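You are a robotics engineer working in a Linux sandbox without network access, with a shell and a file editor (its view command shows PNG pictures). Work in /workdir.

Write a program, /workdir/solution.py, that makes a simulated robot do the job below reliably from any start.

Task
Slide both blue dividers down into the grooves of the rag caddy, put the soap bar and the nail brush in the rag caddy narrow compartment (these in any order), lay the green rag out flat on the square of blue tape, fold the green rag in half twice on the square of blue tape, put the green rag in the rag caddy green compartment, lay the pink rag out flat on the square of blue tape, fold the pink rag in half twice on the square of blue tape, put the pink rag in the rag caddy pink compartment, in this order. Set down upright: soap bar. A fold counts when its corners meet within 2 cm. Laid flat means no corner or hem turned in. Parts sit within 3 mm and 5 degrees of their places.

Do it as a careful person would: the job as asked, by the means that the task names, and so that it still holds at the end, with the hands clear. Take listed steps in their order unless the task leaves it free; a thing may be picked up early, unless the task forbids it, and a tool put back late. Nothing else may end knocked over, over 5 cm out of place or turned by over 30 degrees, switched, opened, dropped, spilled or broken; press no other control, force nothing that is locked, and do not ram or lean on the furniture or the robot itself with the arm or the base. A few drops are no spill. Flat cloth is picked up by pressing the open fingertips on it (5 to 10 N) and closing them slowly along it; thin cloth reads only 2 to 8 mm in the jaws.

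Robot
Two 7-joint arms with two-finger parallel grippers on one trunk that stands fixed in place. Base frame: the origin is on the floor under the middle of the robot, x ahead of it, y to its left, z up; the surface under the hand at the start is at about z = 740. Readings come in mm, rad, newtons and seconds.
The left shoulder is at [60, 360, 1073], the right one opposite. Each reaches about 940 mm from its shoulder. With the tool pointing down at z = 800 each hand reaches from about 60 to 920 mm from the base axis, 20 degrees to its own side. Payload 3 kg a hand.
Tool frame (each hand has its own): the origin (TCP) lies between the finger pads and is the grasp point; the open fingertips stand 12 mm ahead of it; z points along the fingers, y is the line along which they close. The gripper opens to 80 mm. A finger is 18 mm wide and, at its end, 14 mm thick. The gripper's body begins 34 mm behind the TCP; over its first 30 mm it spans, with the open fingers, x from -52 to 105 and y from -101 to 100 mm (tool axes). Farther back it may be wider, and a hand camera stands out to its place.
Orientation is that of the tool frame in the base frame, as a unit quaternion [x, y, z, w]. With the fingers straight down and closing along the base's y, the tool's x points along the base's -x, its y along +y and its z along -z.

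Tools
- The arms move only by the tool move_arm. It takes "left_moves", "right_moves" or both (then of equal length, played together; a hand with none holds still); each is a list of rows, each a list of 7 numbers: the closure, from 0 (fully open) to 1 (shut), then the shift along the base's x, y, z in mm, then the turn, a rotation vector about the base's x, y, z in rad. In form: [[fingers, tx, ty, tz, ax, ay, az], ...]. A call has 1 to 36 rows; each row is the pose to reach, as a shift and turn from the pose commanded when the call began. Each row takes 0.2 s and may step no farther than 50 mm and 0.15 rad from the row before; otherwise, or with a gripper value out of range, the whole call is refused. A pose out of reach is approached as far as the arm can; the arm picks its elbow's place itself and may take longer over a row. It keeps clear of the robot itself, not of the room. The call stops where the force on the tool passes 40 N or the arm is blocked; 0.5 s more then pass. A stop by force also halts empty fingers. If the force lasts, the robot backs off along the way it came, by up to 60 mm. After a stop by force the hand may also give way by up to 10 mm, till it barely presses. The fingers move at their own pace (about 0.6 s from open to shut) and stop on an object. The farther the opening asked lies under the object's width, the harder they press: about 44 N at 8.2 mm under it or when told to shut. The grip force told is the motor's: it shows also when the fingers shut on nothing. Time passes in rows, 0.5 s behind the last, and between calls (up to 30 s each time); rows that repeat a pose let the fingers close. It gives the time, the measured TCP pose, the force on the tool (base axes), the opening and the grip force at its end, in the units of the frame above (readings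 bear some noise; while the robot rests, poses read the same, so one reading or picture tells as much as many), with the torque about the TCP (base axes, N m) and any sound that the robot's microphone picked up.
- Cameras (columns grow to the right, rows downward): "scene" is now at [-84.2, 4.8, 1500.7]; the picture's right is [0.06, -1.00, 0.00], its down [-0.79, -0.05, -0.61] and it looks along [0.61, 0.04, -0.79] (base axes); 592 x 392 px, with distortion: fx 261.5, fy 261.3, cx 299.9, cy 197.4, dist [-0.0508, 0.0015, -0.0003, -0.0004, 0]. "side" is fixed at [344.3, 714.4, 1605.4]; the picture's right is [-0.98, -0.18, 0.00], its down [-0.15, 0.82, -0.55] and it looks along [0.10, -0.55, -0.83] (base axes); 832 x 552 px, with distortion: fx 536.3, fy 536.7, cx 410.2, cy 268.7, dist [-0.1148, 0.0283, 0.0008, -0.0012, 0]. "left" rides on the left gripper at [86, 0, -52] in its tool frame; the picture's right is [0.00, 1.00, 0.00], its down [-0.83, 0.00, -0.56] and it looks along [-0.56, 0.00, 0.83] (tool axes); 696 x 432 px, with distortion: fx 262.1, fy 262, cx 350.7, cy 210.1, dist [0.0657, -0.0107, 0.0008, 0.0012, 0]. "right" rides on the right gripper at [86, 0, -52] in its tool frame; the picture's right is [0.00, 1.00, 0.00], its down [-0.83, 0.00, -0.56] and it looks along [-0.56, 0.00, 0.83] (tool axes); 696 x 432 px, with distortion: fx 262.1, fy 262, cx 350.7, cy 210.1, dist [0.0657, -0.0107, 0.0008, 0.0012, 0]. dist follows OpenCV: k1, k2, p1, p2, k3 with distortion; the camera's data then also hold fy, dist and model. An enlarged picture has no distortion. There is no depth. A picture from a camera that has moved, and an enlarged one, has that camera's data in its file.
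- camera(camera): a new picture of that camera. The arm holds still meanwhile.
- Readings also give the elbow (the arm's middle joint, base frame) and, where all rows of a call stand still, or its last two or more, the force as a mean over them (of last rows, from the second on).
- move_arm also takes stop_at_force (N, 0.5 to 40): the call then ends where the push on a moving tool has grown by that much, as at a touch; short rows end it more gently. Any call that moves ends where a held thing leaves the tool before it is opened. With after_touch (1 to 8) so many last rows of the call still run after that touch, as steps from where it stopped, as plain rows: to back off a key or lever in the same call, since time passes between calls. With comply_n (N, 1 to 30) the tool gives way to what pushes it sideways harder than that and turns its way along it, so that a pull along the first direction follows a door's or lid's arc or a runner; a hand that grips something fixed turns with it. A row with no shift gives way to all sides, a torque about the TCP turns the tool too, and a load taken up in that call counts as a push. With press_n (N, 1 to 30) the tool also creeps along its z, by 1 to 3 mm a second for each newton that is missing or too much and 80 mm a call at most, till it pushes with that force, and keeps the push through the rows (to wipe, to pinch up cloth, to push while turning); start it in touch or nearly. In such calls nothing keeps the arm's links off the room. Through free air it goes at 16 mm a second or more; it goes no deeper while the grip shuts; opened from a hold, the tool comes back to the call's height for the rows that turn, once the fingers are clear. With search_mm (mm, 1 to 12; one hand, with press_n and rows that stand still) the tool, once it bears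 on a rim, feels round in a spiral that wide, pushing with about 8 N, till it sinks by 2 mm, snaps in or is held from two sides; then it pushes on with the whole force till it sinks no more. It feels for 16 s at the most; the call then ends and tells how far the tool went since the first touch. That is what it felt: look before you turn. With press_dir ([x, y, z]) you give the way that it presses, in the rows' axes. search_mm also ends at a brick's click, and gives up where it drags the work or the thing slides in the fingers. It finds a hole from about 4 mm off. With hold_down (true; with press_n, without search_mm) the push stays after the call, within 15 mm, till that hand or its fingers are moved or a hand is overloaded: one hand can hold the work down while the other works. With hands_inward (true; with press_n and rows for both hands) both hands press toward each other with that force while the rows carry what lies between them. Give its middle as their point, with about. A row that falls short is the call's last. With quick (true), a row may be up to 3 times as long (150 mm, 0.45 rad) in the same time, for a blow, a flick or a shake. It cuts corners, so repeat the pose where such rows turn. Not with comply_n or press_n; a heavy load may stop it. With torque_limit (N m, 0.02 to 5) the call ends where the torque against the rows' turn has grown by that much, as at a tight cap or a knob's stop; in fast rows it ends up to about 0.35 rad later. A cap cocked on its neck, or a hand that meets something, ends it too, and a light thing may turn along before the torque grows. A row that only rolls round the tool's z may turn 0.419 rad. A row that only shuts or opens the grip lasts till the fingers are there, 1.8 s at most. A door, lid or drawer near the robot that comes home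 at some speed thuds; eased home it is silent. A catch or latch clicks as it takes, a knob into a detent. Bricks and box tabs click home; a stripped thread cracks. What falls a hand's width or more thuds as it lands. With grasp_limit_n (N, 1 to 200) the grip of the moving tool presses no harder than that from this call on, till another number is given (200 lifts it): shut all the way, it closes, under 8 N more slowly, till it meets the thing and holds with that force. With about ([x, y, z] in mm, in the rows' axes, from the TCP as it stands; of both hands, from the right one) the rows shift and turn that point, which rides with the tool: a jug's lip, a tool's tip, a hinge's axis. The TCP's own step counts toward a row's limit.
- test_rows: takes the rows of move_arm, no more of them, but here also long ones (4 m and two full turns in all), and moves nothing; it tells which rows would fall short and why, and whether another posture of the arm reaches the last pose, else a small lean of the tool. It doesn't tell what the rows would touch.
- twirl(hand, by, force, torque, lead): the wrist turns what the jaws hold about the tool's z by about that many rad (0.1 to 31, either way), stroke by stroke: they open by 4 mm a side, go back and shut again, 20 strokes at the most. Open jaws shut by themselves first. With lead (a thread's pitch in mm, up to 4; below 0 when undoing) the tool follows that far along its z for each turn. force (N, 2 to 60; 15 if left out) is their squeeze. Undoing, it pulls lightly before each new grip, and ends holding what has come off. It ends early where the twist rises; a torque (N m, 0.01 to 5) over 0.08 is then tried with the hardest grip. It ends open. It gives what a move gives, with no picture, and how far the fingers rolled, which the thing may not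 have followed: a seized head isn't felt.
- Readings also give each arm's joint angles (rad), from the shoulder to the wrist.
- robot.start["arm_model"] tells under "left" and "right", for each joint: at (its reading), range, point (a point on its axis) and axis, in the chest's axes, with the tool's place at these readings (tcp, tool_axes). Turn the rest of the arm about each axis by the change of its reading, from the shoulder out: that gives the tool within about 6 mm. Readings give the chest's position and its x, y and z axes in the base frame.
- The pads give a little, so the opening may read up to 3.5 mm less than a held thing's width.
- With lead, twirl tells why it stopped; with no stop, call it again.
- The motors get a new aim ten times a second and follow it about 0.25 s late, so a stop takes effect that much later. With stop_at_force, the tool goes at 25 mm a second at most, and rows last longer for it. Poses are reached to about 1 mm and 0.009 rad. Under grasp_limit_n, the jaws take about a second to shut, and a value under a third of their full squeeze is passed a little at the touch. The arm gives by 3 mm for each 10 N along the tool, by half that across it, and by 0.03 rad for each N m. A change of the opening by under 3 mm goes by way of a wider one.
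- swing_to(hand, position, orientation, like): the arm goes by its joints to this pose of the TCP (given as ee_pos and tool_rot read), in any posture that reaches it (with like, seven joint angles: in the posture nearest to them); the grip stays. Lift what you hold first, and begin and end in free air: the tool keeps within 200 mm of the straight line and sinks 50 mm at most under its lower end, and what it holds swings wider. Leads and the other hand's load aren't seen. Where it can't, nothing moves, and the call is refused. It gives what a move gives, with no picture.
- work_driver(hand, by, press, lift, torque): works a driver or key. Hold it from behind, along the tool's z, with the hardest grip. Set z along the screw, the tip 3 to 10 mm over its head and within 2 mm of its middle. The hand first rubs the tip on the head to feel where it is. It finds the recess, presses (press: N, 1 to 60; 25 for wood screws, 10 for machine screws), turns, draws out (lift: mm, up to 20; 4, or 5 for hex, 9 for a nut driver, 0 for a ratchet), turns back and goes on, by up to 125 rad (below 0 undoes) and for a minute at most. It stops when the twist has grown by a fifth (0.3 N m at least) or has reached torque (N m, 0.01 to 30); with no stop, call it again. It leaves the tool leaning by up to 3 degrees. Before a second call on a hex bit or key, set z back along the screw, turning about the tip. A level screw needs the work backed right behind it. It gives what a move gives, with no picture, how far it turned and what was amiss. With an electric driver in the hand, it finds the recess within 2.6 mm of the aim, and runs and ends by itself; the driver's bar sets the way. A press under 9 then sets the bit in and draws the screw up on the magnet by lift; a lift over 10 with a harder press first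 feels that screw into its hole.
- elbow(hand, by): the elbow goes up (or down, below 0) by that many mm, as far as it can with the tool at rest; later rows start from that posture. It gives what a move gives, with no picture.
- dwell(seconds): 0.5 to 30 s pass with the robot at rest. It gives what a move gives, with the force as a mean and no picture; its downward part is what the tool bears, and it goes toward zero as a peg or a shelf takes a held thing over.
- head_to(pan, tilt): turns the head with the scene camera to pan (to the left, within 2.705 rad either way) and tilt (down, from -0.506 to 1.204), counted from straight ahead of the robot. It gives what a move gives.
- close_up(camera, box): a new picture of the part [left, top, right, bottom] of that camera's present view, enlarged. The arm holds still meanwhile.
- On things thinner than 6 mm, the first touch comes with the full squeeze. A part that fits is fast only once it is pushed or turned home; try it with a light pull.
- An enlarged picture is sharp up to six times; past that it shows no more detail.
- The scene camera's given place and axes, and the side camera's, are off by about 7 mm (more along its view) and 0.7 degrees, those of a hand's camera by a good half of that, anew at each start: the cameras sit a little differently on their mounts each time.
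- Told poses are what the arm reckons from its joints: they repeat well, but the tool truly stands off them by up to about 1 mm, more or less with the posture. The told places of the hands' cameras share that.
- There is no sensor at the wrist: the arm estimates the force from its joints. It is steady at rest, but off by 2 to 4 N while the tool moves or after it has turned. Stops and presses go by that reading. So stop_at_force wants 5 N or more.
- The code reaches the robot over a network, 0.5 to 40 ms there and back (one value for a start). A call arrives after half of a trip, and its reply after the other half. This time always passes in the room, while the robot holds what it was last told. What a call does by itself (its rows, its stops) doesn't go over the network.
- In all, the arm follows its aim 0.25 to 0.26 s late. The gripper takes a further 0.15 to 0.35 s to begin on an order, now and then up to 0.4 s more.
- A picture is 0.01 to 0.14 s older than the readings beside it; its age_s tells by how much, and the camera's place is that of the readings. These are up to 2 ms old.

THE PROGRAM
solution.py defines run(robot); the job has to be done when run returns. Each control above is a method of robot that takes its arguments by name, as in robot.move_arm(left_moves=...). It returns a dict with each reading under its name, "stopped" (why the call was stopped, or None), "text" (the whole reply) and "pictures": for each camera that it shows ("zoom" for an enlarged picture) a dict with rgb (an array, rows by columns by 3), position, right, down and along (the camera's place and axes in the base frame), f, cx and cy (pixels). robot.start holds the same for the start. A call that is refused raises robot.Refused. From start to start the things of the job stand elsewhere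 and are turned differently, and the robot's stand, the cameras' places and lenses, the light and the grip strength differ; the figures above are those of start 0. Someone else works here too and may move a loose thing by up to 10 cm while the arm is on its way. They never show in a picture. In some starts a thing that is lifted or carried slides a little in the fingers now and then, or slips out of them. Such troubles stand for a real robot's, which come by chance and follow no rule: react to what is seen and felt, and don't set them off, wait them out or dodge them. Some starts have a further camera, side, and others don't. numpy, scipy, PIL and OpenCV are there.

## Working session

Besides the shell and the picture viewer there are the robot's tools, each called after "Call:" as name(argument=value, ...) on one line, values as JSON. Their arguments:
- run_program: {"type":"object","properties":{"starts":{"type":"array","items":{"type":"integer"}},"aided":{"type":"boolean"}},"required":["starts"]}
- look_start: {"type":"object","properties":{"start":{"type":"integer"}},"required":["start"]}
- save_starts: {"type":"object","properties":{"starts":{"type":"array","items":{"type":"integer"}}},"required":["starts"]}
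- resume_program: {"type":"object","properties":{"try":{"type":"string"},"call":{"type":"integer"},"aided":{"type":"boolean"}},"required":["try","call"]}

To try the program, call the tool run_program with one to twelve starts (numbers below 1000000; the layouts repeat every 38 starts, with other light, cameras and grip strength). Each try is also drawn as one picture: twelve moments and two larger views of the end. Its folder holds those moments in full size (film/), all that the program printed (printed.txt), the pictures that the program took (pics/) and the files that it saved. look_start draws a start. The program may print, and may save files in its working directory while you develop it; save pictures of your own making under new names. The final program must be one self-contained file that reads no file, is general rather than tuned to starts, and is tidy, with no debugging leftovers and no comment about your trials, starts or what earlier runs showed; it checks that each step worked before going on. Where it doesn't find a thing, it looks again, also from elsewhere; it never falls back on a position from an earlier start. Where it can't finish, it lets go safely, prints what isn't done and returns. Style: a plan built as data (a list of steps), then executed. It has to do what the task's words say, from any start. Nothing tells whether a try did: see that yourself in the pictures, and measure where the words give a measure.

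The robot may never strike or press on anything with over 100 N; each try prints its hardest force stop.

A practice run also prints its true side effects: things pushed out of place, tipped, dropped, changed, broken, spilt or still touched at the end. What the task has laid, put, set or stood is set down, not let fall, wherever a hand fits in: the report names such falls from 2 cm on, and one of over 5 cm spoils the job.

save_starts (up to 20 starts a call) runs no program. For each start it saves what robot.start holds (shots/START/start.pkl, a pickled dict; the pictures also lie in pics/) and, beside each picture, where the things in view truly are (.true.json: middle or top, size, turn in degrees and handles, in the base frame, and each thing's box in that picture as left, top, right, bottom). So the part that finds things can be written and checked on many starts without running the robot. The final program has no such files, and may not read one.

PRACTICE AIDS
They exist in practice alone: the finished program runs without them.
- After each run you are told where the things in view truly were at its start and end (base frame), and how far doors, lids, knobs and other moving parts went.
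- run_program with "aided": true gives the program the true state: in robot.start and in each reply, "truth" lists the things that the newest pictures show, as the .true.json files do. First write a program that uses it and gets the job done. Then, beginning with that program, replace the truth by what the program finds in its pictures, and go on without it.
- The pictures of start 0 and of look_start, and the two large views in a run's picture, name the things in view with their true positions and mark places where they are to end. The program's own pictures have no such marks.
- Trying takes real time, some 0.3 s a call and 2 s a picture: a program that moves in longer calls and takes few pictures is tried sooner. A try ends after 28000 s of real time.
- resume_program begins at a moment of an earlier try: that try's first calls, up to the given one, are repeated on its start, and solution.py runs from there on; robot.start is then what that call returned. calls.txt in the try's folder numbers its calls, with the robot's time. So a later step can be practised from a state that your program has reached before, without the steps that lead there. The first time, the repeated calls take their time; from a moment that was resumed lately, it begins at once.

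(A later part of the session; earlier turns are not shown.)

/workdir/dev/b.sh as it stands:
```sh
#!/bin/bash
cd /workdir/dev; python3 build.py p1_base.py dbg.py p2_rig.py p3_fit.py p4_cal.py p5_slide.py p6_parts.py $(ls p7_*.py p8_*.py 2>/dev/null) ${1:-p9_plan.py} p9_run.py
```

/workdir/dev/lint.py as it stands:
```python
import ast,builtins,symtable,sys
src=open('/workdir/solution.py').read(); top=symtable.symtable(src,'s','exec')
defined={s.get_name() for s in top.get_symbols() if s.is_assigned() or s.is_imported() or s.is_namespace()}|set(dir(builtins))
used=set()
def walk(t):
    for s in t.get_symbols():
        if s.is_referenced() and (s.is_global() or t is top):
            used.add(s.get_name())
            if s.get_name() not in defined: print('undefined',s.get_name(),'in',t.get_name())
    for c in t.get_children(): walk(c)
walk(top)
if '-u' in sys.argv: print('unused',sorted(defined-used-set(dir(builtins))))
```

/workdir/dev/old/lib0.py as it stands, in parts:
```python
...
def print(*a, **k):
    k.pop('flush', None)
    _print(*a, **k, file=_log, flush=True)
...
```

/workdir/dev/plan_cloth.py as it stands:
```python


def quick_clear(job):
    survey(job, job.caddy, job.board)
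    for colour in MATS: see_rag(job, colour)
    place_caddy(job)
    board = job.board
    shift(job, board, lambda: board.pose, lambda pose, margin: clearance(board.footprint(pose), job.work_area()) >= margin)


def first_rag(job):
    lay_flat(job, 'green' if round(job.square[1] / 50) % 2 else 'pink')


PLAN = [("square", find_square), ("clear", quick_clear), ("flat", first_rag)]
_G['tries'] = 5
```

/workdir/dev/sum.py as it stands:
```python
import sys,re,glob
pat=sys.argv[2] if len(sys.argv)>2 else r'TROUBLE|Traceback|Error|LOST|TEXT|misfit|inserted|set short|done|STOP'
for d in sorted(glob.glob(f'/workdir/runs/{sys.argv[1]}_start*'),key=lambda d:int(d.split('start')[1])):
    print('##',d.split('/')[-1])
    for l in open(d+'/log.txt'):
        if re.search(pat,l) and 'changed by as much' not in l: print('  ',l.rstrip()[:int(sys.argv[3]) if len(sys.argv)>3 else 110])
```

```bash
cd /workdir/runs; for d in 035_start1 035_start5; do echo $d; sed -n '/===== flat/,$p' $d/log.txt | grep -v "pressed\|survey" | cut -c1-170; done
```

```text
035_start1
65s c42 ===== flat
68s c44       TRUE green [[368, -492, 744], [411, -423, 741], [407, -301, 741], [412, -487, 762]] sides [81, 122, 187, 48] open 0.24 top 802.0
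68s c44 OUTLINE area 0.237 corners 2 err [[3, 2], [-36, -19]] hems 0 flat False
76s c47    STOP in row 1 (right hand): the force on the tool passed its limit at 40
76s c47 pinched | r p[ 401.3 -322.6  754. ] y71.8 F[ 0.4  0.3 -0.8] w2.9
103s c63 SCAN length 340 tip [-43.5 -17.7 959.7] miss 4.6 true [-44.9 -19.1 957.3] [6.3 8.9 3. ] corner drops [ -4 220 235 344]
116s c70 TOOK left w 2.0 miss [-0.4 10. ] off [-0.3 -0.1 -0.1] corners at [ 57  72  81 282]
138s c79       TRUE green [[679, 170, 741], [600, 16, 741], [706, -186, 766], [735, 57, 741]] sides [173, 229, 246, 126] open 0.42 top 766.0
138s c79 OUTLINE area 0.419 corners 2 err [[1, 3], [1, 0]] hems 0 flat False
146s c82 pinched | r p[ 702.2 -166.6  752.5] y-31.3 F[-0.7 -1.9 -0.9] w2.7
173s c98 SCAN length 334 tip [-51.3  -6.2 966.4] miss 10.1 true [-53.6  -9.2 963.5] [16.9 13.9  3. ] corner drops [-16 210 222 337]
184s c105 TOOK left w 2.0 miss [ 7.5 10. ] off [ 0.1 -0.2 -0.4] corners at [ 32 101 106 327]
214s c123 SCAN length 320 tip [ 25.2  53.5 980.4] miss 3.2 true [ 27.4  56.2 974.7] [5.3 3.4 1. ] corner drops [ -5 203 228 326]
227s c130 TOOK right w 2.0 miss [-4.4 -2.2] off [ 0.2 -0.1  0.4] corners at [ 72  73  93 277]
242s c138       TRUE green [[714, 155, 742], [589, -63, 743], [653, -207, 742], [497, 7, 747]] sides [251, 158, 265, 263] open 0.66 top 768.0
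242s c138 OUTLINE area 0.691 corners 2 err [[5, 2], [3, 3]] hems 1 flat False
242s c138 relay sense -1 {'left': (array([529.2,  10.4]), -0.94), 'right': (array([ 667.2, -177.5]), 2.2)}
250s c141 pinched | l p[530.6   9.6 754.3] y-53.7 F[-1.9 -2.1  5.5] w0.0 | r p[ 667.1 -177.   754.2] y126.5 F[-1.6  1.4  3.9] w2.2
250s c141 DROPPED 0.0 2.2
258s c149       TRUE green [[691, 162, 741], [591, -65, 742], [650, -207, 742], [500, 7, 745]] sides [248, 154, 261, 246] open 0.67 top 755.0
258s c149 OUTLINE area 0.696 corners 2 err [[2, 1], [2, 1]] hems 1 flat False
258s c149 relay sense -1 {'left': (array([531.6,   7.5]), -0.96), 'right': (array([ 662.2, -178.4]), 2.18)}
272s c152 pinched | l p[532.2   6.8 754.2] y-55.0 F[-1.  -2.7  4.4] w2.7 | r p[ 662.8 -177.9  754.3] y125.1 F[-0.6  2.2  3.5] w2.9
292s c160       TRUE green [[605, 115, 741], [603, -147, 747], [352, -157, 741], [360, 108, 743]] sides [262, 251, 265, 245] open 0.96 top 754.0
292s c160 OUTLINE area 0.955 corners 4 err [[5, 0], [6, -1], [1, 3], [2, 0]] hems 4 flat False
292s c160 relay sense -1 {'left': (array([385.5,  90.8]), -1.59), 'right': (array([ 381.2, -140.4]), 1.55)}
304s c163 pinched | l p[386.1  89.6 754. ] y-91.2 F[-0.4 -0.6  7. ] w2.5 | r p[ 381.5 -139.8  754.3] y89.0 F[0.8 1.7 0.8] w2.7
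320s c169 TROUBLE the green rag does not come to lie flat
324s c171 done
035_start5
72s c43 ===== flat
76s c45       TRUE pink [[538, -525, 742], [594, -384, 744], [513, -381, 741], [442, -576, 741]] sides [152, 81, 208, 109] open 0.35 top 794.0
76s c45 OUTLINE area 0.383 corners 3 err [[-2, 2], [1, 2], [-3, 1]] hems 0 flat False
86s c48 pinched | r p[ 585.7 -405.4  753.8] y67.8 F[-1.7 -2.2  9.4] w2.9
114s c64 SCAN length 362 tip [-39.8  11.5 938.4] miss 3.0 true [-38.1  12.5 938. ] [ 6.2 11.9  2. ] corner drops [  0 243 249 362]
125s c71 TOOK left w 0.0 miss [-6.7  0.3] off [0.4 0.6 0.4] corners at [ 57  71 101 312]
149s c87 SCAN length 361 tip [-34.5  16.9 938.8] miss 8.0 true [-35.5  17.2 937.8] [ 7.4 10.5  1. ] corner drops [ -2 243 249 363]
160s c94 TOOK left w 1.7 miss [-1.6 -1.4] off [ 0.  -0.9  0.5] corners at [ 53  87 111 312]
176s c102       TRUE pink [[536, -56, 742], [721, -234, 751], [624, -16, 741], [722, 135, 741]] sides [257, 239, 180, 267] open 0.64 top 766.0
176s c102 OUTLINE area 0.687 corners 2 err [[-1, 3], [-1, 1]] hems 1 flat False
176s c102 relay sense -1 {'left': (array([726.4, 106.8]), -2.35), 'right': (array([564.5, -58.2]), 0.79)}
189s c105 pinched | l p[726.9 106.2 754.5] y-134.4 F[ 0.3 -0.1  4.4] w2.9 | r p[565.6 -57.2 753.7] y45.5 F[-1.5 -2.3  5.9] w2.9
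205s c113       TRUE pink [[337, -209, 744], [586, -198, 741], [573, 67, 741], [312, 53, 741]] sides [249, 265, 261, 263] open 0.95 top 755.0
205s c113 OUTLINE area 0.953 corners 3 err [[-4, 0], [-1, 0], [-2, 3]] hems 2 flat False
205s c113 relay sense -1 {'left': (array([556.1,  41.9]), -3.1), 'right': (array([328.1,  32.4]), 0.04)}
221s c116 pinched | l p[556.9  41.1 754.3] y-177.7 F[ 0.7 -0.2  5.2] w2.9 | r p[328.7  33.  753.9] y2.9 F[-0.6 -0.5  4.8] w2.3
238s c124       TRUE pink [[582, -192, 743], [568, 69, 741], [313, 57, 741], [318, -202, 741]] sides [261, 255, 259, 264] open 0.98 top 749.0
238s c124 OUTLINE area 0.974 corners 4 err [[-3, 2], [2, 0], [1, -1], [0, 0]] hems 4 flat True
238s c124 diagonals [368.7 368.9]
238s c125 done
```

```bash
cd /workdir
cd dev; ls ../runs/035_start1/d*.jpg | xargs -n1 basename | tr '\n' ' '; python3 - <<'E'
import cv2,glob,numpy as np
d='/workdir/runs/035_start1/'
def fit(f,h=300):
    im=cv2.imread(f); return cv2.resize(im,None,fx=h/im.shape[0],fy=h/im.shape[0],interpolation=cv2.INTER_AREA)
fs=sorted(glob.glob(d+'d*.jpg')); rows=[[]]; W=1400
for f in fs:
    im=fit(f,220 if 'scan' not in f else 220)
    if sum(i.shape[1] for i in rows[-1])+im.shape[1]>W: rows.append([])
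    rows[-1].append(im)
out=np.vstack([np.pad(np.hstack(r),((0,0),(0,W-sum(i.shape[1] for i in r)),(0,0))) for r in rows])
cv2.imwrite('/tmp/m.png',out); print(out.shape)
E
grep "c4[5-8]" ../runs/035_start1/log.txt | cut -c1-150
```

```text
d01_outline.jpg d02_pick.jpg d03_scan.jpg d04_took.jpg d05_spread.jpg d06_outline.jpg d07_pick.jpg d08_scan.jpg d09_took.jpg d10_scan.jpg d11_took.jpg d12_spread.jpg d13_outline.jpg d14_outline.jpg d15_spread.jpg d16_outline.jpg d17_spread.jpg (1760, 1400, 3)
73s c46 pressed | r p[ 401.6 -322.5  753.8] y71.9 F[-0.2  3.2  7.2] w50.1
76s c47    STOP in row 1 (right hand): the force on the tool passed its limit at 40
76s c47 pinched | r p[ 401.3 -322.6  754. ] y71.8 F[ 0.4  0.3 -0.8] w2.9
```

View /tmp/m.png

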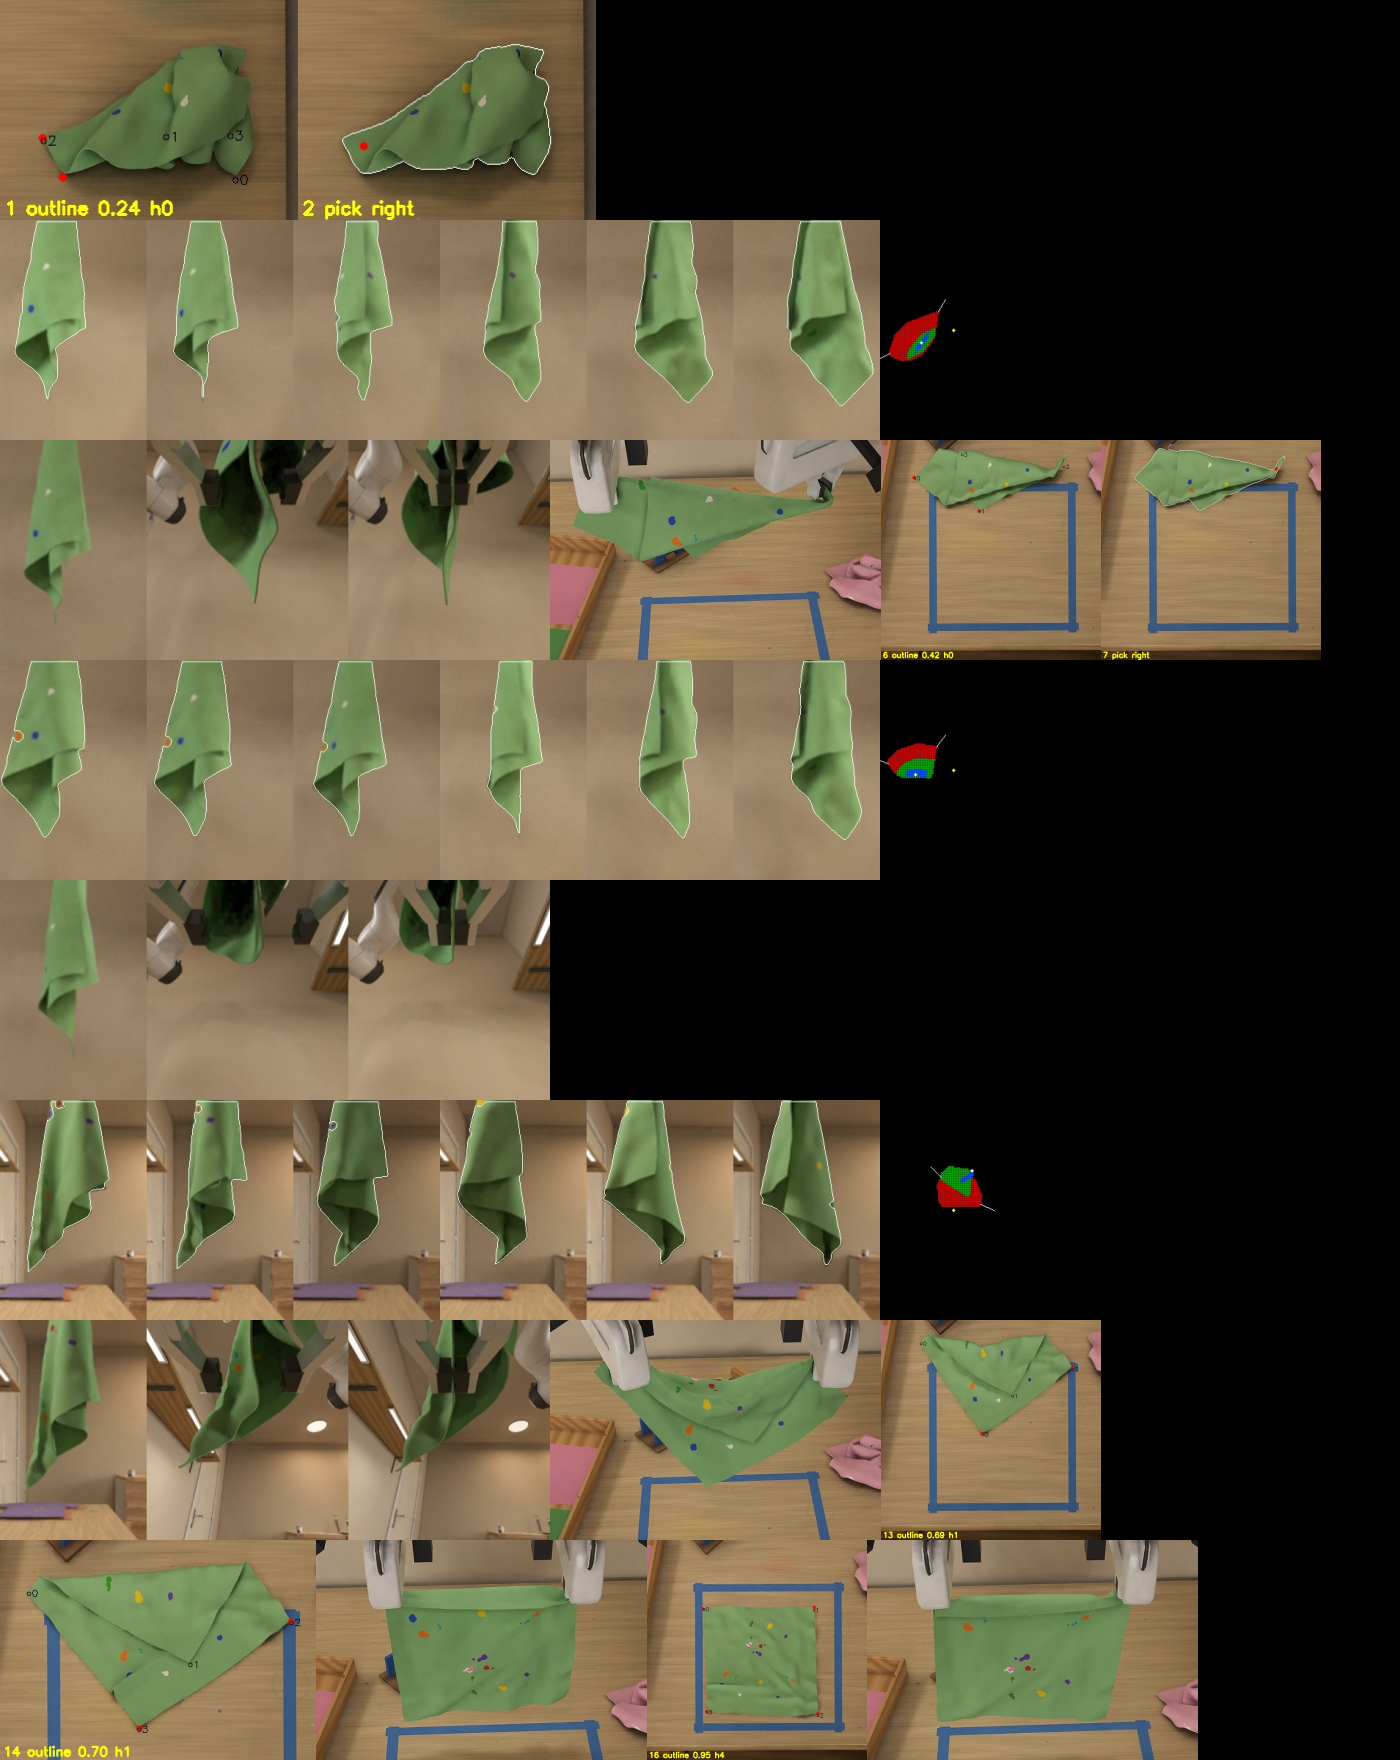

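```bash
cd /workdir/dev; wc -l *.py; cat b.sh; cat p1_base.py dbg.py
```

```text
     8 build.py
    98 dbg.py
    44 ik.py
    26 ikpose.py
    12 lint.py
    19 mont.py
    11 off.py
    23 offv.py
   247 p1_base.py
   211 p2_rig.py
   199 p3_fit.py
    30 p4_cal.py
   320 p5_slide.py
   263 p6_parts.py
   161 p7_a_see.py
   200 p7_b_hang.py
   102 p7_c_flat.py
    17 p9_plan.py
    13 p9_run.py
    17 plan_cloth.py
    32 plan_view.py
     6 sum.py
    12 t_b.py
    32 t_hull.py
    13 t_jaws.py
    25 t_plan.py
     3 var.py
  2144 total
#!/bin/bash
cd /workdir/dev; python3 build.py p1_base.py dbg.py p2_rig.py p3_fit.py p4_cal.py p5_slide.py p6_parts.py $(ls p7_*.py p8_*.py 2>/dev/null) ${1:-p9_plan.py} p9_run.py
"""Fits out a rag caddy, then flattens, folds and stows two rags.

Lengths are in mm and angles in rad. Places are in the base frame unless they are called own.
A pose is (x, y, yaw) on the table; a frame is a 4 x 4 matrix from own to base coordinates.
"""
import collections
import itertools
import math

import cv2
import numpy as np
from scipy import ndimage, optimize
from scipy.spatial.transform import Rotation

HANDS = ("left", "right")
OTHER = {"left": "right", "right": "left"}
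SIGN = {"left": 1.0, "right": -1.0}
SHOULDER = {"left": np.array([60.0, 360.0]), "right": np.array([60.0, -360.0])}
TABLE = 740.0
TIP = 12.0
TOUCH = TABLE + TIP
DOWN = np.diag([-1.0, 1.0, -1.0])
QUARTER = math.pi / 2


class Trouble(Exception):
    """A step cannot be finished."""


# ---------------------------------------------------------------- geometry


def vec(*values):
    return np.array(values, float)


def at(xy, z):
    return vec(xy[0], xy[1], z)


def norm(v):
    return float(np.linalg.norm(v))


def unit(v):
    return np.asarray(v, float) / max(norm(v), 1e-9)


def heading(angle):
    return vec(math.cos(angle), math.sin(angle))


def bearing(v):
    return math.atan2(v[1], v[0])


def left_of(v):
    return vec(-v[1], v[0])


def wrap(angle, period=2 * math.pi):
    return (angle + period / 2) % period - period / 2


def turn(rotvec):
    return Rotation.from_rotvec(rotvec).as_matrix()


def rotvec_of(matrix):
    return Rotation.from_matrix(matrix).as_rotvec()


def to_world(pose, points):
    points = np.array(points, float)
    c, s = math.cos(pose[2]), math.sin(pose[2])
    points[..., :2] = points[..., :2] @ np.array([[c, s], [-s, c]]) + pose[:2]
    return points


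def to_own(pose, points):
    points = np.array(points, float)
    c, s = math.cos(pose[2]), math.sin(pose[2])
    points[..., :2] = (points[..., :2] - pose[:2]) @ np.array([[c, -s], [s, c]])
    return points


def frame(origin, axes=np.eye(3)):
    matrix = np.eye(4)
    matrix[:3, :3], matrix[:3, 3] = axes, origin
    return matrix


def frame_of(pose, z=TABLE):
    return frame(at(pose, z), turn([0, 0, pose[2]]))


def pose_of(matrix):
    return vec(matrix[0, 3], matrix[1, 3], bearing(matrix[:, 0]))


def carried(matrix, points):
    return np.asarray(points, float) @ matrix[:3, :3].T + matrix[:3, 3]


def rectangle(half_x, half_y, centre=(0.0, 0.0)):
    return np.array([[-1, -1], [1, -1], [1, 1], [-1, 1]]) * vec(half_x, half_y) + centre


def box_corners(half, centre=(0.0, 0.0, 0.0)):
    return np.array(list(itertools.product((-1, 1), repeat=3))) * half + centre


def in_box(own, half_x, half_y, centre=(0.0, 0.0)):
    return (np.abs(own[..., 0] - centre[0]) <= half_x) & (np.abs(own[..., 1] - centre[1]) <= half_y)


def clearance(a, b):
    """The gap between two convex polygons, taken across their sides; below zero where they overlap."""
    sides = np.r_[a - np.roll(a, 1, axis=0), b - np.roll(b, 1, axis=0)]
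    normals = sides[:, ::-1] * (1, -1) / np.maximum(np.linalg.norm(sides, axis=1, keepdims=True), 1e-9)
    p, q = a @ normals.T, b @ normals.T
    return float(np.maximum(p.min(axis=0) - q.max(axis=0), q.min(axis=0) - p.max(axis=0)).max())


# ---------------------------------------------------------------- pictures


class View:
    """A picture with its camera's geometry, corrected by fix (a turn and a shift in the camera's axes)."""

    def __init__(self, picture, camera, fix, wood=None):
        self.camera = camera
        self.rgb = np.asarray(picture["rgb"], np.float32)
        self.size = vec(self.rgb.shape[1], self.rgb.shape[0])
        self.told_place = np.array(picture["position"], float)
        u, _, vt = np.linalg.svd(np.array([picture["right"], picture["down"], picture["along"]], float))
        self.told_axes = u @ vt
        self.focal = vec(picture["f"], picture.get("fy") or picture["f"])
        self.centre = vec(picture["cx"], picture["cy"])
        self.dist = np.zeros(5) if picture.get("dist") is None else np.array(picture["dist"], float)
        self.wood = wood
        self.correct(fix)

    def correct(self, fix):
        self.axes = turn(fix[:3]) @ self.told_axes
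        self.place = self.told_place + fix[3:] @ self.told_axes

    def project(self, points):
        local = (np.asarray(points, float) - self.place) @ self.axes.T
        depth = np.maximum(local[..., 2], 1.0)
        x, y = local[..., 0] / depth, local[..., 1] / depth
        k1, k2, p1, p2, k3 = self.dist
        r2 = np.minimum(x * x + y * y, 3.5)
        gain = 1 + r2 * (k1 + r2 * (k2 + r2 * k3))
        u = x * gain + 2 * p1 * x * y + p2 * (r2 + 2 * x * x)
        v = y * gain + 2 * p2 * x * y + p1 * (r2 + 2 * y * y)
        return np.stack([u, v], -1) * self.focal + self.centre

    def rays(self, pixels):
        pixels = np.asarray(pixels, float)
        flat = ((pixels - self.centre) / self.focal).reshape(-1, 1, 2)
        criteria = (cv2.TERM_CRITERIA_COUNT, 20, 0)
        flat = cv2.undistortPointsIter(flat, np.eye(3), self.dist, None, None, criteria).reshape(-1, 2)
        return (np.c_[flat, np.ones(len(flat))] @ self.axes).reshape(*pixels.shape[:-1], 3)

    def on_level(self, pixels, z):
        rays = self.rays(pixels)
        return self.place + rays * ((z - self.place[2]) / rays[..., 2])[..., None]

    def inside(self, pixels, margin=1.0):
        return np.all((pixels >= margin) & (pixels <= self.size - 1 - margin), axis=-1)

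    def sample(self, pixels):
        maps = np.asarray(pixels, np.float32)
        return cv2.remap(self.rgb, maps[..., 0], maps[..., 1], cv2.INTER_LINEAR, borderMode=cv2.BORDER_REPLICATE)

    def tint(self, rgb):
        """Red and blue against green, with the table's wood at zero, and brightness; all on a log scale."""
        red, green, blue = np.moveaxis(np.log(rgb + 4.0), -1, 0)
        return np.stack([red - green - self.wood[0], blue - green - self.wood[1], green], -1)

    def mask(self, colour):
        return has_colour(self.tint(cv2.GaussianBlur(self.rgb, (0, 0), 0.7)), colour)


def has_colour(tint, name):
    red, blue = tint[..., 0], tint[..., 1]
    if name == "green":
        return (red < -0.2) & (blue < 0.02 - 0.35 * (red + 0.2)) & (blue > -0.6)
    if name == "pink":
        return (red > 0.02) & (blue > 0.19) & (blue < 0.62)
    if name == "blue":
        return (red < -0.28) & (blue > 0.42)
    if name == "yellow":
        return (blue < -0.42) & (red < 0.16) & (red > -0.2)
    if name == "brown":
        return (red > 0.06) & (red < 0.45) & (blue < 0.1) & (blue > -0.45)
    if name == "wood":
        return (red > -0.15) & (red < 0.4) & (blue < 0.17) & (blue > -0.45)
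    raise ValueError(name)


class TopView:
    """A picture redrawn as a map of the level z; rows run along x and columns along y."""

    def __init__(self, view, low, high, z, step):
        self.low, self.step = np.array(low, float), step
        xs, ys = np.arange(low[0], high[0], step), np.arange(low[1], high[1], step)
        self.grid = np.stack(np.meshgrid(xs, ys, indexing="ij"), -1)
        pixels = view.project(np.dstack([self.grid, np.full(self.grid.shape[:2], z)]))
        self.seen = view.inside(pixels)
        self.rgb = view.sample(pixels)
        self.tint = view.tint(cv2.GaussianBlur(self.rgb, (0, 0), 0.8))

    def mask(self, colour):
        if colour != "dark":
            return has_colour(self.tint, colour) & self.seen
        light = self.tint[..., 2]
        surround = ndimage.grey_closing(ndimage.uniform_filter(light, 3), size=int(130 / self.step))
        return (light < surround - 0.35) & self.seen & ~self.mask("green") & ~self.mask("pink")

    def world(self, cells):
        return self.low + np.asarray(cells, float) * self.step

    def cells(self, points):
        return (np.asarray(points, float)[..., :2] - self.low) / self.step

    def lookup(self, layer, points):
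        cells = np.rint(self.cells(points)).astype(int)
        valid = np.all((cells >= 0) & (cells < layer.shape[:2]), axis=-1)
        cells = np.clip(cells, 0, np.array(layer.shape[:2]) - 1)
        return layer[cells[..., 0], cells[..., 1]] * valid


def wood_tint(view):
    """The commonest tint on the table top, which takes out a camera's colour cast."""
    view.wood = np.zeros(2)
    top = TopView(view, (280, -450), (900, 600), TABLE, 4.0)
    tints = top.tint[top.seen][:, :2]
    tints = tints[(tints[:, 0] > 0.0) & (tints[:, 0] < 0.4) & (tints[:, 1] < -0.12) & (tints[:, 1] > -0.55)]
    if len(tints) < 200:
        return vec(0.17, -0.31)
    wood = np.median(tints, axis=0)
    for radius in (0.1, 0.07, 0.05, 0.04):
        near = np.linalg.norm(tints - wood, axis=1) < radius
        wood = np.median(tints[near], axis=0) if near.any() else wood
    return wood


import time, pickle
_log = open('log.txt', 'w')
_T0 = time.time()
_G = {'n': 0, 'truth': {}, 'clock': 0, 'calls': 0}
np.set_printoptions(precision=1, suppress=True, linewidth=200)
def log(*a):
    print(f"{_G['clock']:.0f}s c{_G['calls']}", *a, file=_log, flush=True)
def dbg_reply(rig, control, reply):
    _G['calls'] += 1
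    _G['clock'] = reply.get('clock', _G['clock'])
    if reply.get('stopped'): log('   STOP', reply['stopped'][8:75])
    extra = [l for l in reply['text'].split('\n') if control == 'move_arm' and not l.startswith(('clock', 'left_', 'right_', 'chest', 'head', 'left joints', 'right joints', 'stopped', 'hardest', 'stops so'))]
    if extra: log('   TEXT', ' | '.join(extra)[:220])
    dbg_truth(reply)
def dbg_truth(reply):
    if reply.get('truth'):
        _G['truth'].pop('dividers', None) if any(t['name'] == 'divider' for t in reply['truth']) else None
        for t in reply['truth']:
            if t['name'] == 'divider': _G['truth'].setdefault('dividers', []).append(t)
            else: _G['truth'][t['name']] = t
def tpose(name):
    t = _G['truth'].get(name)
    return vec(*(t.get('centre') or t['top'])[:2], math.radians(t['yaw'])) if t else None
def dbg_pose(tag, name, *poses):
    t = tpose(name)
    log(tag, name, _G.get('fit'), *[np.r_[p[:2], math.degrees(p[2])] if t is None else np.r_[p[:2] - t[:2], math.degrees(wrap(p[2] - t[2]))] for p in poses])
def dbg_box(tag, name, placed):
    ts = _G['truth'].get('dividers', []) if name == 'divider' else [_G['truth'][name]] if name in _G['truth'] else []
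    t = min(ts, key=lambda t: norm(t['centre'] - placed[:3, 3])) if ts else None
    log(tag, name, _G.get('fit'), placed[:3, 3], 'tilt', round(math.degrees(math.acos(min(1, placed[2, 2]))), 1), *(['err', placed[:3, 3] - t['centre'], 'true tilt', t['tilt']] if t else []))
def say(rig, tag, *hands):
    log(tag, *[f"| {h[0]} p{rig.place(h)} y{math.degrees(rig.state(h)[3]):.1f} F{rig.force(h)} w{rig.width(h)}" for h in hands or HANDS])
def true_rag(colour):
    t = _G['truth'].get(colour + ' rag')
    if not t: return None
    c = np.array(t['own_corners'])
    log('      TRUE', colour, c.astype(int).tolist(), 'sides', np.round(np.linalg.norm(c - np.roll(c, -1, 0), axis=1)).astype(int).tolist(), 'open', t['lies_open'], 'top', t['top_z'])
    return c
def dbg_top(top, tag, lines=(), dots=(), colour=None):
    im = np.ascontiguousarray(np.clip(top.rgb * top.seen[..., None], 0, 255).astype(np.uint8)[::-1, ::-1, ::-1])
    def px(P):
        c = top.cells(np.array(P)); return np.rint(np.stack([top.seen.shape[1] - 1 - c[..., 1], top.seen.shape[0] - 1 - c[..., 0]], -1)).astype(np.int32)
    for l in lines: cv2.polylines(im, [px(l)], True, (255, 255, 255), 1)
    for d in dots: cv2.circle(im, tuple(px(d).tolist()), 4, (0, 0, 255), -1)
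    t = _G['truth'].get(str(colour) + ' rag')
    for i, c in enumerate(t['own_corners'] if t else []):
        cv2.circle(im, tuple(px(c).tolist()), 3, (0, 0, 0), 1); cv2.putText(im, str(i), tuple((px(c) + 4).tolist()), 0, 0.45, (0, 0, 0))
    _G['n'] += 1
    cv2.putText(im, f"{_G['n']} {tag}", (4, im.shape[0] - 6), 0, 0.6, (0, 255, 255), 2)
    cv2.imwrite(f"d{_G['n']:02d}_{tag.split()[0]}.jpg", im)
def keep(views, tag, **more):
    out = [dict(rgb=v.rgb.astype(np.uint8), camera=v.camera, view=dict(position=v.place, right=v.axes[0], down=v.axes[1], along=v.axes[2], f=v.focal[0], fy=v.focal[1], cx=v.centre[0], cy=v.centre[1], dist=v.dist), wood=v.wood, truth=dict(_G['truth']), **more) for v in views]
    _G['n'] += 1
    pickle.dump(out, open(f"k{_G['n']:02d}_{tag}.pkl", 'wb'))
def dbg_state(job):
    rig = job.rig
    st = dict(fix={k: v.tolist() for k, v in rig.fix.items()}, wood={k: v.tolist() for k, v in rig.wood.items()}, posture=rig.posture, gap=rig.gap,
              square=None if job.square is None else job.square.tolist(), things=[(None if t.pose is None else t.pose.tolist(), None if t.home is None else t.home.tolist()) for t in (job.caddy, job.board)])
    _G.setdefault('states', {})[_G['calls']] = st
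    pickle.dump(_G['states'], open('states.pkl', 'wb'))
def dbg_name(tag, ext='jpg'):
    _G['n'] += 1
    return f"d{_G['n']:02d}_{tag}.{ext}"
def dbg_outline(o, colour, corners, hems):
    c = true_rag(colour)
    cc = [p for _, p in o.clean_corners()]
    err = [] if c is None else [np.round(min((p - k[:2] for k in c), key=norm)).astype(int).tolist() for p in cc]
    log(f'OUTLINE area {o.area / RAG ** 2:.3f} corners {len(cc)} err {err} hems {len(hems)} flat {corners is not None}')
    dbg_top(o.top, f'outline {o.area / RAG ** 2:.2f} h{len(hems)}', [], cc, colour)
    pickle.dump(dict(rgb=o.top.rgb.astype(np.uint8), tint=o.top.tint.astype(np.float16), low=o.top.low, truth=c, colour=colour), open(f"d{_G['n']:02d}_top.pkl", 'wb'))
def dbg_scan(profiles, fit, colour):
    tr = []
    for p in profiles:
        if p.truth:
            k = np.array(p.truth['own_corners']); tr.append(to_own(p.pose, k[np.argmin(k[:, 2])]))
    log('SCAN length', round(HANG_Z - fit.x[2]), 'tip', fit.x, 'miss', np.abs(fit.fun).max().round(1), *(['true', np.mean(tr, 0), np.ptp(tr, axis=0), 'corner drops', np.sort(HANG_Z - k[:, 2]).astype(int)] if tr else []))
    ims = []
    for p in profiles:
        im = np.ascontiguousarray(np.clip(p.rgb, 0, 255).astype(np.uint8)[::-1, :, ::-1])
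        cv2.drawContours(im, cv2.findContours(p.mask[::-1].astype(np.uint8), cv2.RETR_EXTERNAL, cv2.CHAIN_APPROX_NONE)[0], -1, (255, 255, 255), 1)
        ims.append(im[:, 70:-70])
    im = np.zeros((300, 200, 3), np.uint8)
    for dz, col in ((56, (0, 0, 200)), (36, (0, 160, 0)), (17, (255, 80, 0))):
        for c in section(profiles, fit.x, dz): cv2.circle(im, (int(100 + c[0]), int(150 - c[1])), 1, col, -1)
    for e, w in hems_of(section(profiles, fit.x, 56)): cv2.line(im, (int(100 + e[0]), int(150 - e[1])), (int(100 + e[0] + 20 * w[0]), int(150 - e[1] - 20 * w[1])), (255, 255, 255))
    cv2.circle(im, (100, 150), 2, (0, 255, 255), -1); cv2.circle(im, (int(100 + fit.x[0]), int(150 - fit.x[1])), 2, (255, 255, 255), -1)
    name = dbg_name('scan'); cv2.imwrite(name, np.hstack(ims + [im]))
    pickle.dump([{k: (v.astype(np.uint8) if k == 'rgb' else v) for k, v in p.__dict__.items()} for p in profiles], open(name[:-3] + 'pkl', 'wb'))
def dbg_took(rig, free, colour, before, profile, goal, miss):
    after = rig.look(free); t = _G['truth'].get(colour + ' rag')
    log('TOOK', free, 'w', rig.width(free), 'miss', miss, 'off', rig.place(free) - goal, 'corners at', np.sort(np.linalg.norm(np.array(t['own_corners']) - rig.place(free), axis=1)).astype(int) if t else '')
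    ims = [cv2.resize(v.rgb[::-1, 150:-150, ::-1].astype(np.uint8), (275, 300)) for v in (before, after)]
    cv2.imwrite(dbg_name('took'), np.hstack([np.ascontiguousarray(np.clip(profile.rgb, 0, 255).astype(np.uint8)[::-1, 70:-70, ::-1])] + ims))
def dbg_side(rig, middle):
    v = rig.zoom('scene', box_corners(vec(10, 200, 160), middle - (0, 0, 130)))
    cv2.imwrite(dbg_name('spread'), v.rgb[..., ::-1].astype(np.uint8))
```

```bash
cd /workdir/dev; cat p2_rig.py
```

```text
# ---------------------------------------------------------------- the robot

NEAREST, FARTHEST, STRETCHED = 340.0, 770.0, 795.0
TRAVEL = TABLE + 150


def reach_of(hand, xy):
    return norm(np.asarray(xy)[:2] - SHOULDER[hand])


def reaches(hand, xy, near=NEAREST, far=FARTHEST):
    return near <= reach_of(hand, xy) <= far


def within_reach(hand, xy):
    outward = np.asarray(xy)[:2] - SHOULDER[hand]
    return SHOULDER[hand] + unit(outward) * np.clip(norm(outward), NEAREST + 20, FARTHEST - 20)


def eased(hand, xy, radius=NEAREST):
    """The place, moved ahead as far as it takes to keep the radius from the shoulder."""
    aside = xy[1] - SHOULDER[hand][1]
    return vec(max(xy[0], SHOULDER[hand][0] + math.sqrt(max(radius ** 2 - aside ** 2, 0))), xy[1])


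def middle_yaw(hand, xy):
    """The yaw at which the last joint is in the middle of its range."""
    return bearing(np.asarray(xy)[:2] - SHOULDER[hand]) - SIGN[hand] * math.pi / 4


def wrist_room(hand, xy, yaw):
    return 2.86 - abs(yaw - middle_yaw(hand, xy))


def easy_yaw(hand, xy, yaw, period=math.pi):
    """Of the yaws that are the same but for the period, the one that suits the wrist best."""
    best = middle_yaw(hand, xy) + SIGN[hand] * (0.38 if period < 4 else 0.0)
    return best + wrap(yaw - best, period)


def facing(hand):
    """The yaw at which a hand closes along x and its camera looks toward the other hand."""
    return -SIGN[hand] * QUARTER


def lean(hand, xy, yaw):
    """Pitch and roll that stretch the arm's reach to a far point, or ease the elbow at a near one."""
    outward = np.asarray(xy)[:2] - SHOULDER[hand]
    amount = np.interp(norm(outward), (240, 330, 780, 835, 880), (-0.3, 0, 0, 0.22, 0.55))
    ahead = heading(yaw)
    return {"pitch": -amount * unit(outward) @ ahead, "roll": amount * unit(outward) @ left_of(ahead)}


def attitude(yaw, pitch, roll):
    """Fingers down and closing across the heading yaw; pitch leans the tips toward the hand's camera."""
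    return turn([0, 0, yaw]) @ turn([roll, 0, 0]) @ turn([0, pitch, 0]) @ DOWN


def angles_of(axes):
    yaw, roll, pitch = Rotation.from_matrix(axes @ DOWN).as_euler("ZXY")
    return yaw, pitch, roll


class Aim:
    """A waypoint of one hand; what is left out stays as it is.

    pace is the longest step of a row, and rows the least count of them; a gentle move starts and ends softly."""

    def __init__(self, place=None, yaw=None, pitch=None, roll=None, gap=None, pace=48.0, rows=1, gentle=False):
        self.values = list([None] * 3 if place is None else place) + [yaw, pitch, roll, gap]
        self.pace, self.rows, self.gentle = pace, rows, gentle

    def after(self, before):
        return np.array([b if v is None else v for v, b in zip(self.values, before)], float)


def height(z, **options):
    return Aim((None, None, z), **options)


class Rig:
    """The arms and cameras, in absolute poses: place, yaw, pitch, roll and the gap between the fingers."""

    def __init__(self, robot):
        self.robot = robot
        self.reading = robot.start
        self.posture = {hand: robot.start[hand + "_joint angles"] for hand in HANDS}
        self.gap = {hand: self.width(hand) for hand in HANDS}
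        self.fix = {camera: np.zeros(6) for camera in HANDS + ("scene",)}
        self.wood, self.wide = {}, {}
        for camera in self.fix:
            if camera not in robot.start["pictures"]: continue  #D
            self.wide[camera] = View(robot.start["pictures"][camera], camera, self.fix[camera])
            self.wood[camera] = self.wide[camera].wood = wood_tint(self.wide[camera])

    def place(self, hand):
        return np.array(self.reading[hand + "_ee_pos"], float)

    def tool(self, hand):
        return frame(self.place(hand), Rotation.from_quat(self.reading[hand + "_tool_rot"]).as_matrix())

    def force(self, hand):
        return np.array(self.reading[hand + "_contact_force"], float)

    def width(self, hand):
        return float(self.reading[hand + "_width"])

    def state(self, hand):
        """Place, yaw, pitch, roll and gap; the last joint tells which way round the yaw has gone."""
        yaw, pitch, roll = angles_of(self.tool(hand)[:3, :3])
        rough = bearing(self.place(hand)[:2] - SHOULDER[hand]) + SIGN[hand] * self.reading[hand + "_joint angles"][6]
        return np.r_[self.place(hand), rough + wrap(yaw - rough), pitch, roll, self.gap[hand]]

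    def call(self, control, **arguments):
        reply = getattr(self.robot, control)(**arguments)
        if "left_ee_pos" in reply:
            self.reading = reply
        dbg_reply(self, control, reply)  #D
        return reply

    def move(self, paths, rest=0, **options):
        """Takes each hand in paths through its list of aims, in step. Returns why it stopped, or None."""
        tracks = {hand: [self.state(hand)] for hand in paths}
        for index in range(max(len(path) for path in paths.values())):
            aims = {hand: path[index] if index < len(path) else Aim() for hand, path in paths.items()}
            changes = {hand: aim.after(tracks[hand][-1]) - tracks[hand][-1] for hand, aim in aims.items()}
            gentle = any(aim.gentle for aim in aims.values())
            steps = max(max(norm(c[:3]) / aims[h].pace, (norm(c[3:5]) + abs(c[5])) / 0.14) for h, c in changes.items())
            count = max(math.ceil(steps * (1.9 if gentle else 1)), *(aim.rows for aim in aims.values()))
            shares = np.arange(1, count + 1) / count
            if gentle:
                shares = shares ** 3 * (10 - 15 * shares + 6 * shares ** 2)
            for hand, track in tracks.items():
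                track += list(track[-1] + shares[:, None] * changes[hand])
        for track in tracks.values():
            track += [track[-1]] * rest
        for first in range(0, len(next(iter(tracks.values()))) - 1, 36):
            rows = {}
            for hand, track in tracks.items():
                origin, part = track[first], track[first + 1:first + 37]
                rows[hand + "_moves"] = [
                    [float(np.clip(1 - s[6] / 80, 0, 1)), *(s[:3] - origin[:3]).tolist(),
                     *rotvec_of(attitude(*s[3:6]) @ attitude(*origin[3:6]).T).tolist()] for s in part]
                self.gap[hand] = part[-1][6]
            stopped = self.call("move_arm", **rows, **options)["stopped"]
            if stopped:
                return stopped
        return None

    def go(self, hand, *aims, **options):
        return self.move({hand: list(aims)}, **options)

    def aim_at(self, hand, tool, **options):
        """The aim that brings the tool to a frame, by the shorter way round."""
        yaw, pitch, roll = angles_of(tool[:3, :3])
        return Aim(tool[:3, 3], easy_yaw(hand, tool[:3, 3], yaw, 2 * math.pi), pitch, roll, **options)

    def travel(self, hand, xy, z, yaw, pitch=0.0, roll=0.0, gap=None, pace=48.0):
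        """Rises clear of the things on the table, crosses over and comes down at the place."""
        start = self.place(hand)
        level = max(z, min(start[2], TRAVEL + 60), TRAVEL if norm(start[:2] - xy[:2]) > 30 else 0)
        aims = [height(level, pace=pace)] if start[2] < level - 20 and start[2] < TRAVEL else []
        middle = (start[:2] + xy[:2]) / 2
        if reach_of(hand, middle) < NEAREST and norm(start[:2] - xy[:2]) > 150:
            aims.append(Aim(at(within_reach(hand, middle), level), pace=pace))
        aims.append(Aim(at(xy, level), yaw, pitch, roll, gap, pace))
        if level > z:
            aims.append(height(z, pace=pace))
        return self.go(hand, *aims, rest=1)

    def park(self, *hands):
        """Raises the hands out of the scene camera's way and brings strayed elbows back."""
        spots = {hand: vec(580, SIGN[hand] * 385, TABLE + 410) for hand in hands or HANDS}
        away = [hand for hand, spot in spots.items() if norm(self.place(hand) - spot) > 15]
        if away:
            self.move({h: [Aim(at(eased(h, self.place(h)), max(self.place(h)[2], TRAVEL))),
                           Aim(at(eased(h, self.place(h)) + (0, SIGN[h] * 70), max(self.place(h)[2], TRAVEL + 60))),
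                           Aim(spots[h], 0, 0, 0)] for h in away})
        for hand in away:
            elbow = self.reading[hand + "_elbow"]
            joints = self.reading[hand + "_joint angles"]
            if abs(elbow[1] - SHOULDER[hand][1]) > 70 or abs(joints[0]) > 0.9:
                try:
                    self.call("swing_to", hand=hand, position=spots[hand].tolist(), orientation=[0, 1, 0, 0],
                              like=self.posture[hand])
                except self.robot.Refused:
                    pass

    def look(self, camera):
        picture = self.call("camera", camera=camera)["pictures"][camera]
        self.wide[camera] = View(picture, camera, self.fix[camera], self.wood[camera])
        return self.wide[camera]

    def zoom(self, camera, points):
        """A close-up that takes in the points. A hand's camera must have had a look from its present pose."""
        wide = self.wide[camera]
        wide.correct(self.fix[camera])
        pixels = wide.project(points).reshape(-1, 2)
        low, high = pixels.min(axis=0), pixels.max(axis=0)
        half = wide.size / 2 * np.clip(np.max((high - low + 4) / wide.size), 1 / 6, 1)
        middle = np.clip((low + high) / 2, half, wide.size - half)
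        box = [int(v) for v in np.r_[np.floor(middle - half), np.floor(middle + half)]]
        picture = self.call("close_up", camera=camera, box=box)["pictures"]["zoom"]
        return View(picture, camera, self.fix[camera], self.wood[camera])

    def overview(self, low, high):
        """The scene camera's close-up of a part of the table."""
        low, high = np.asarray(low, float), np.asarray(high, float)
        return self.zoom("scene", box_corners(at((high - low) / 2, 15), at((low + high) / 2, TABLE + 15)))
```

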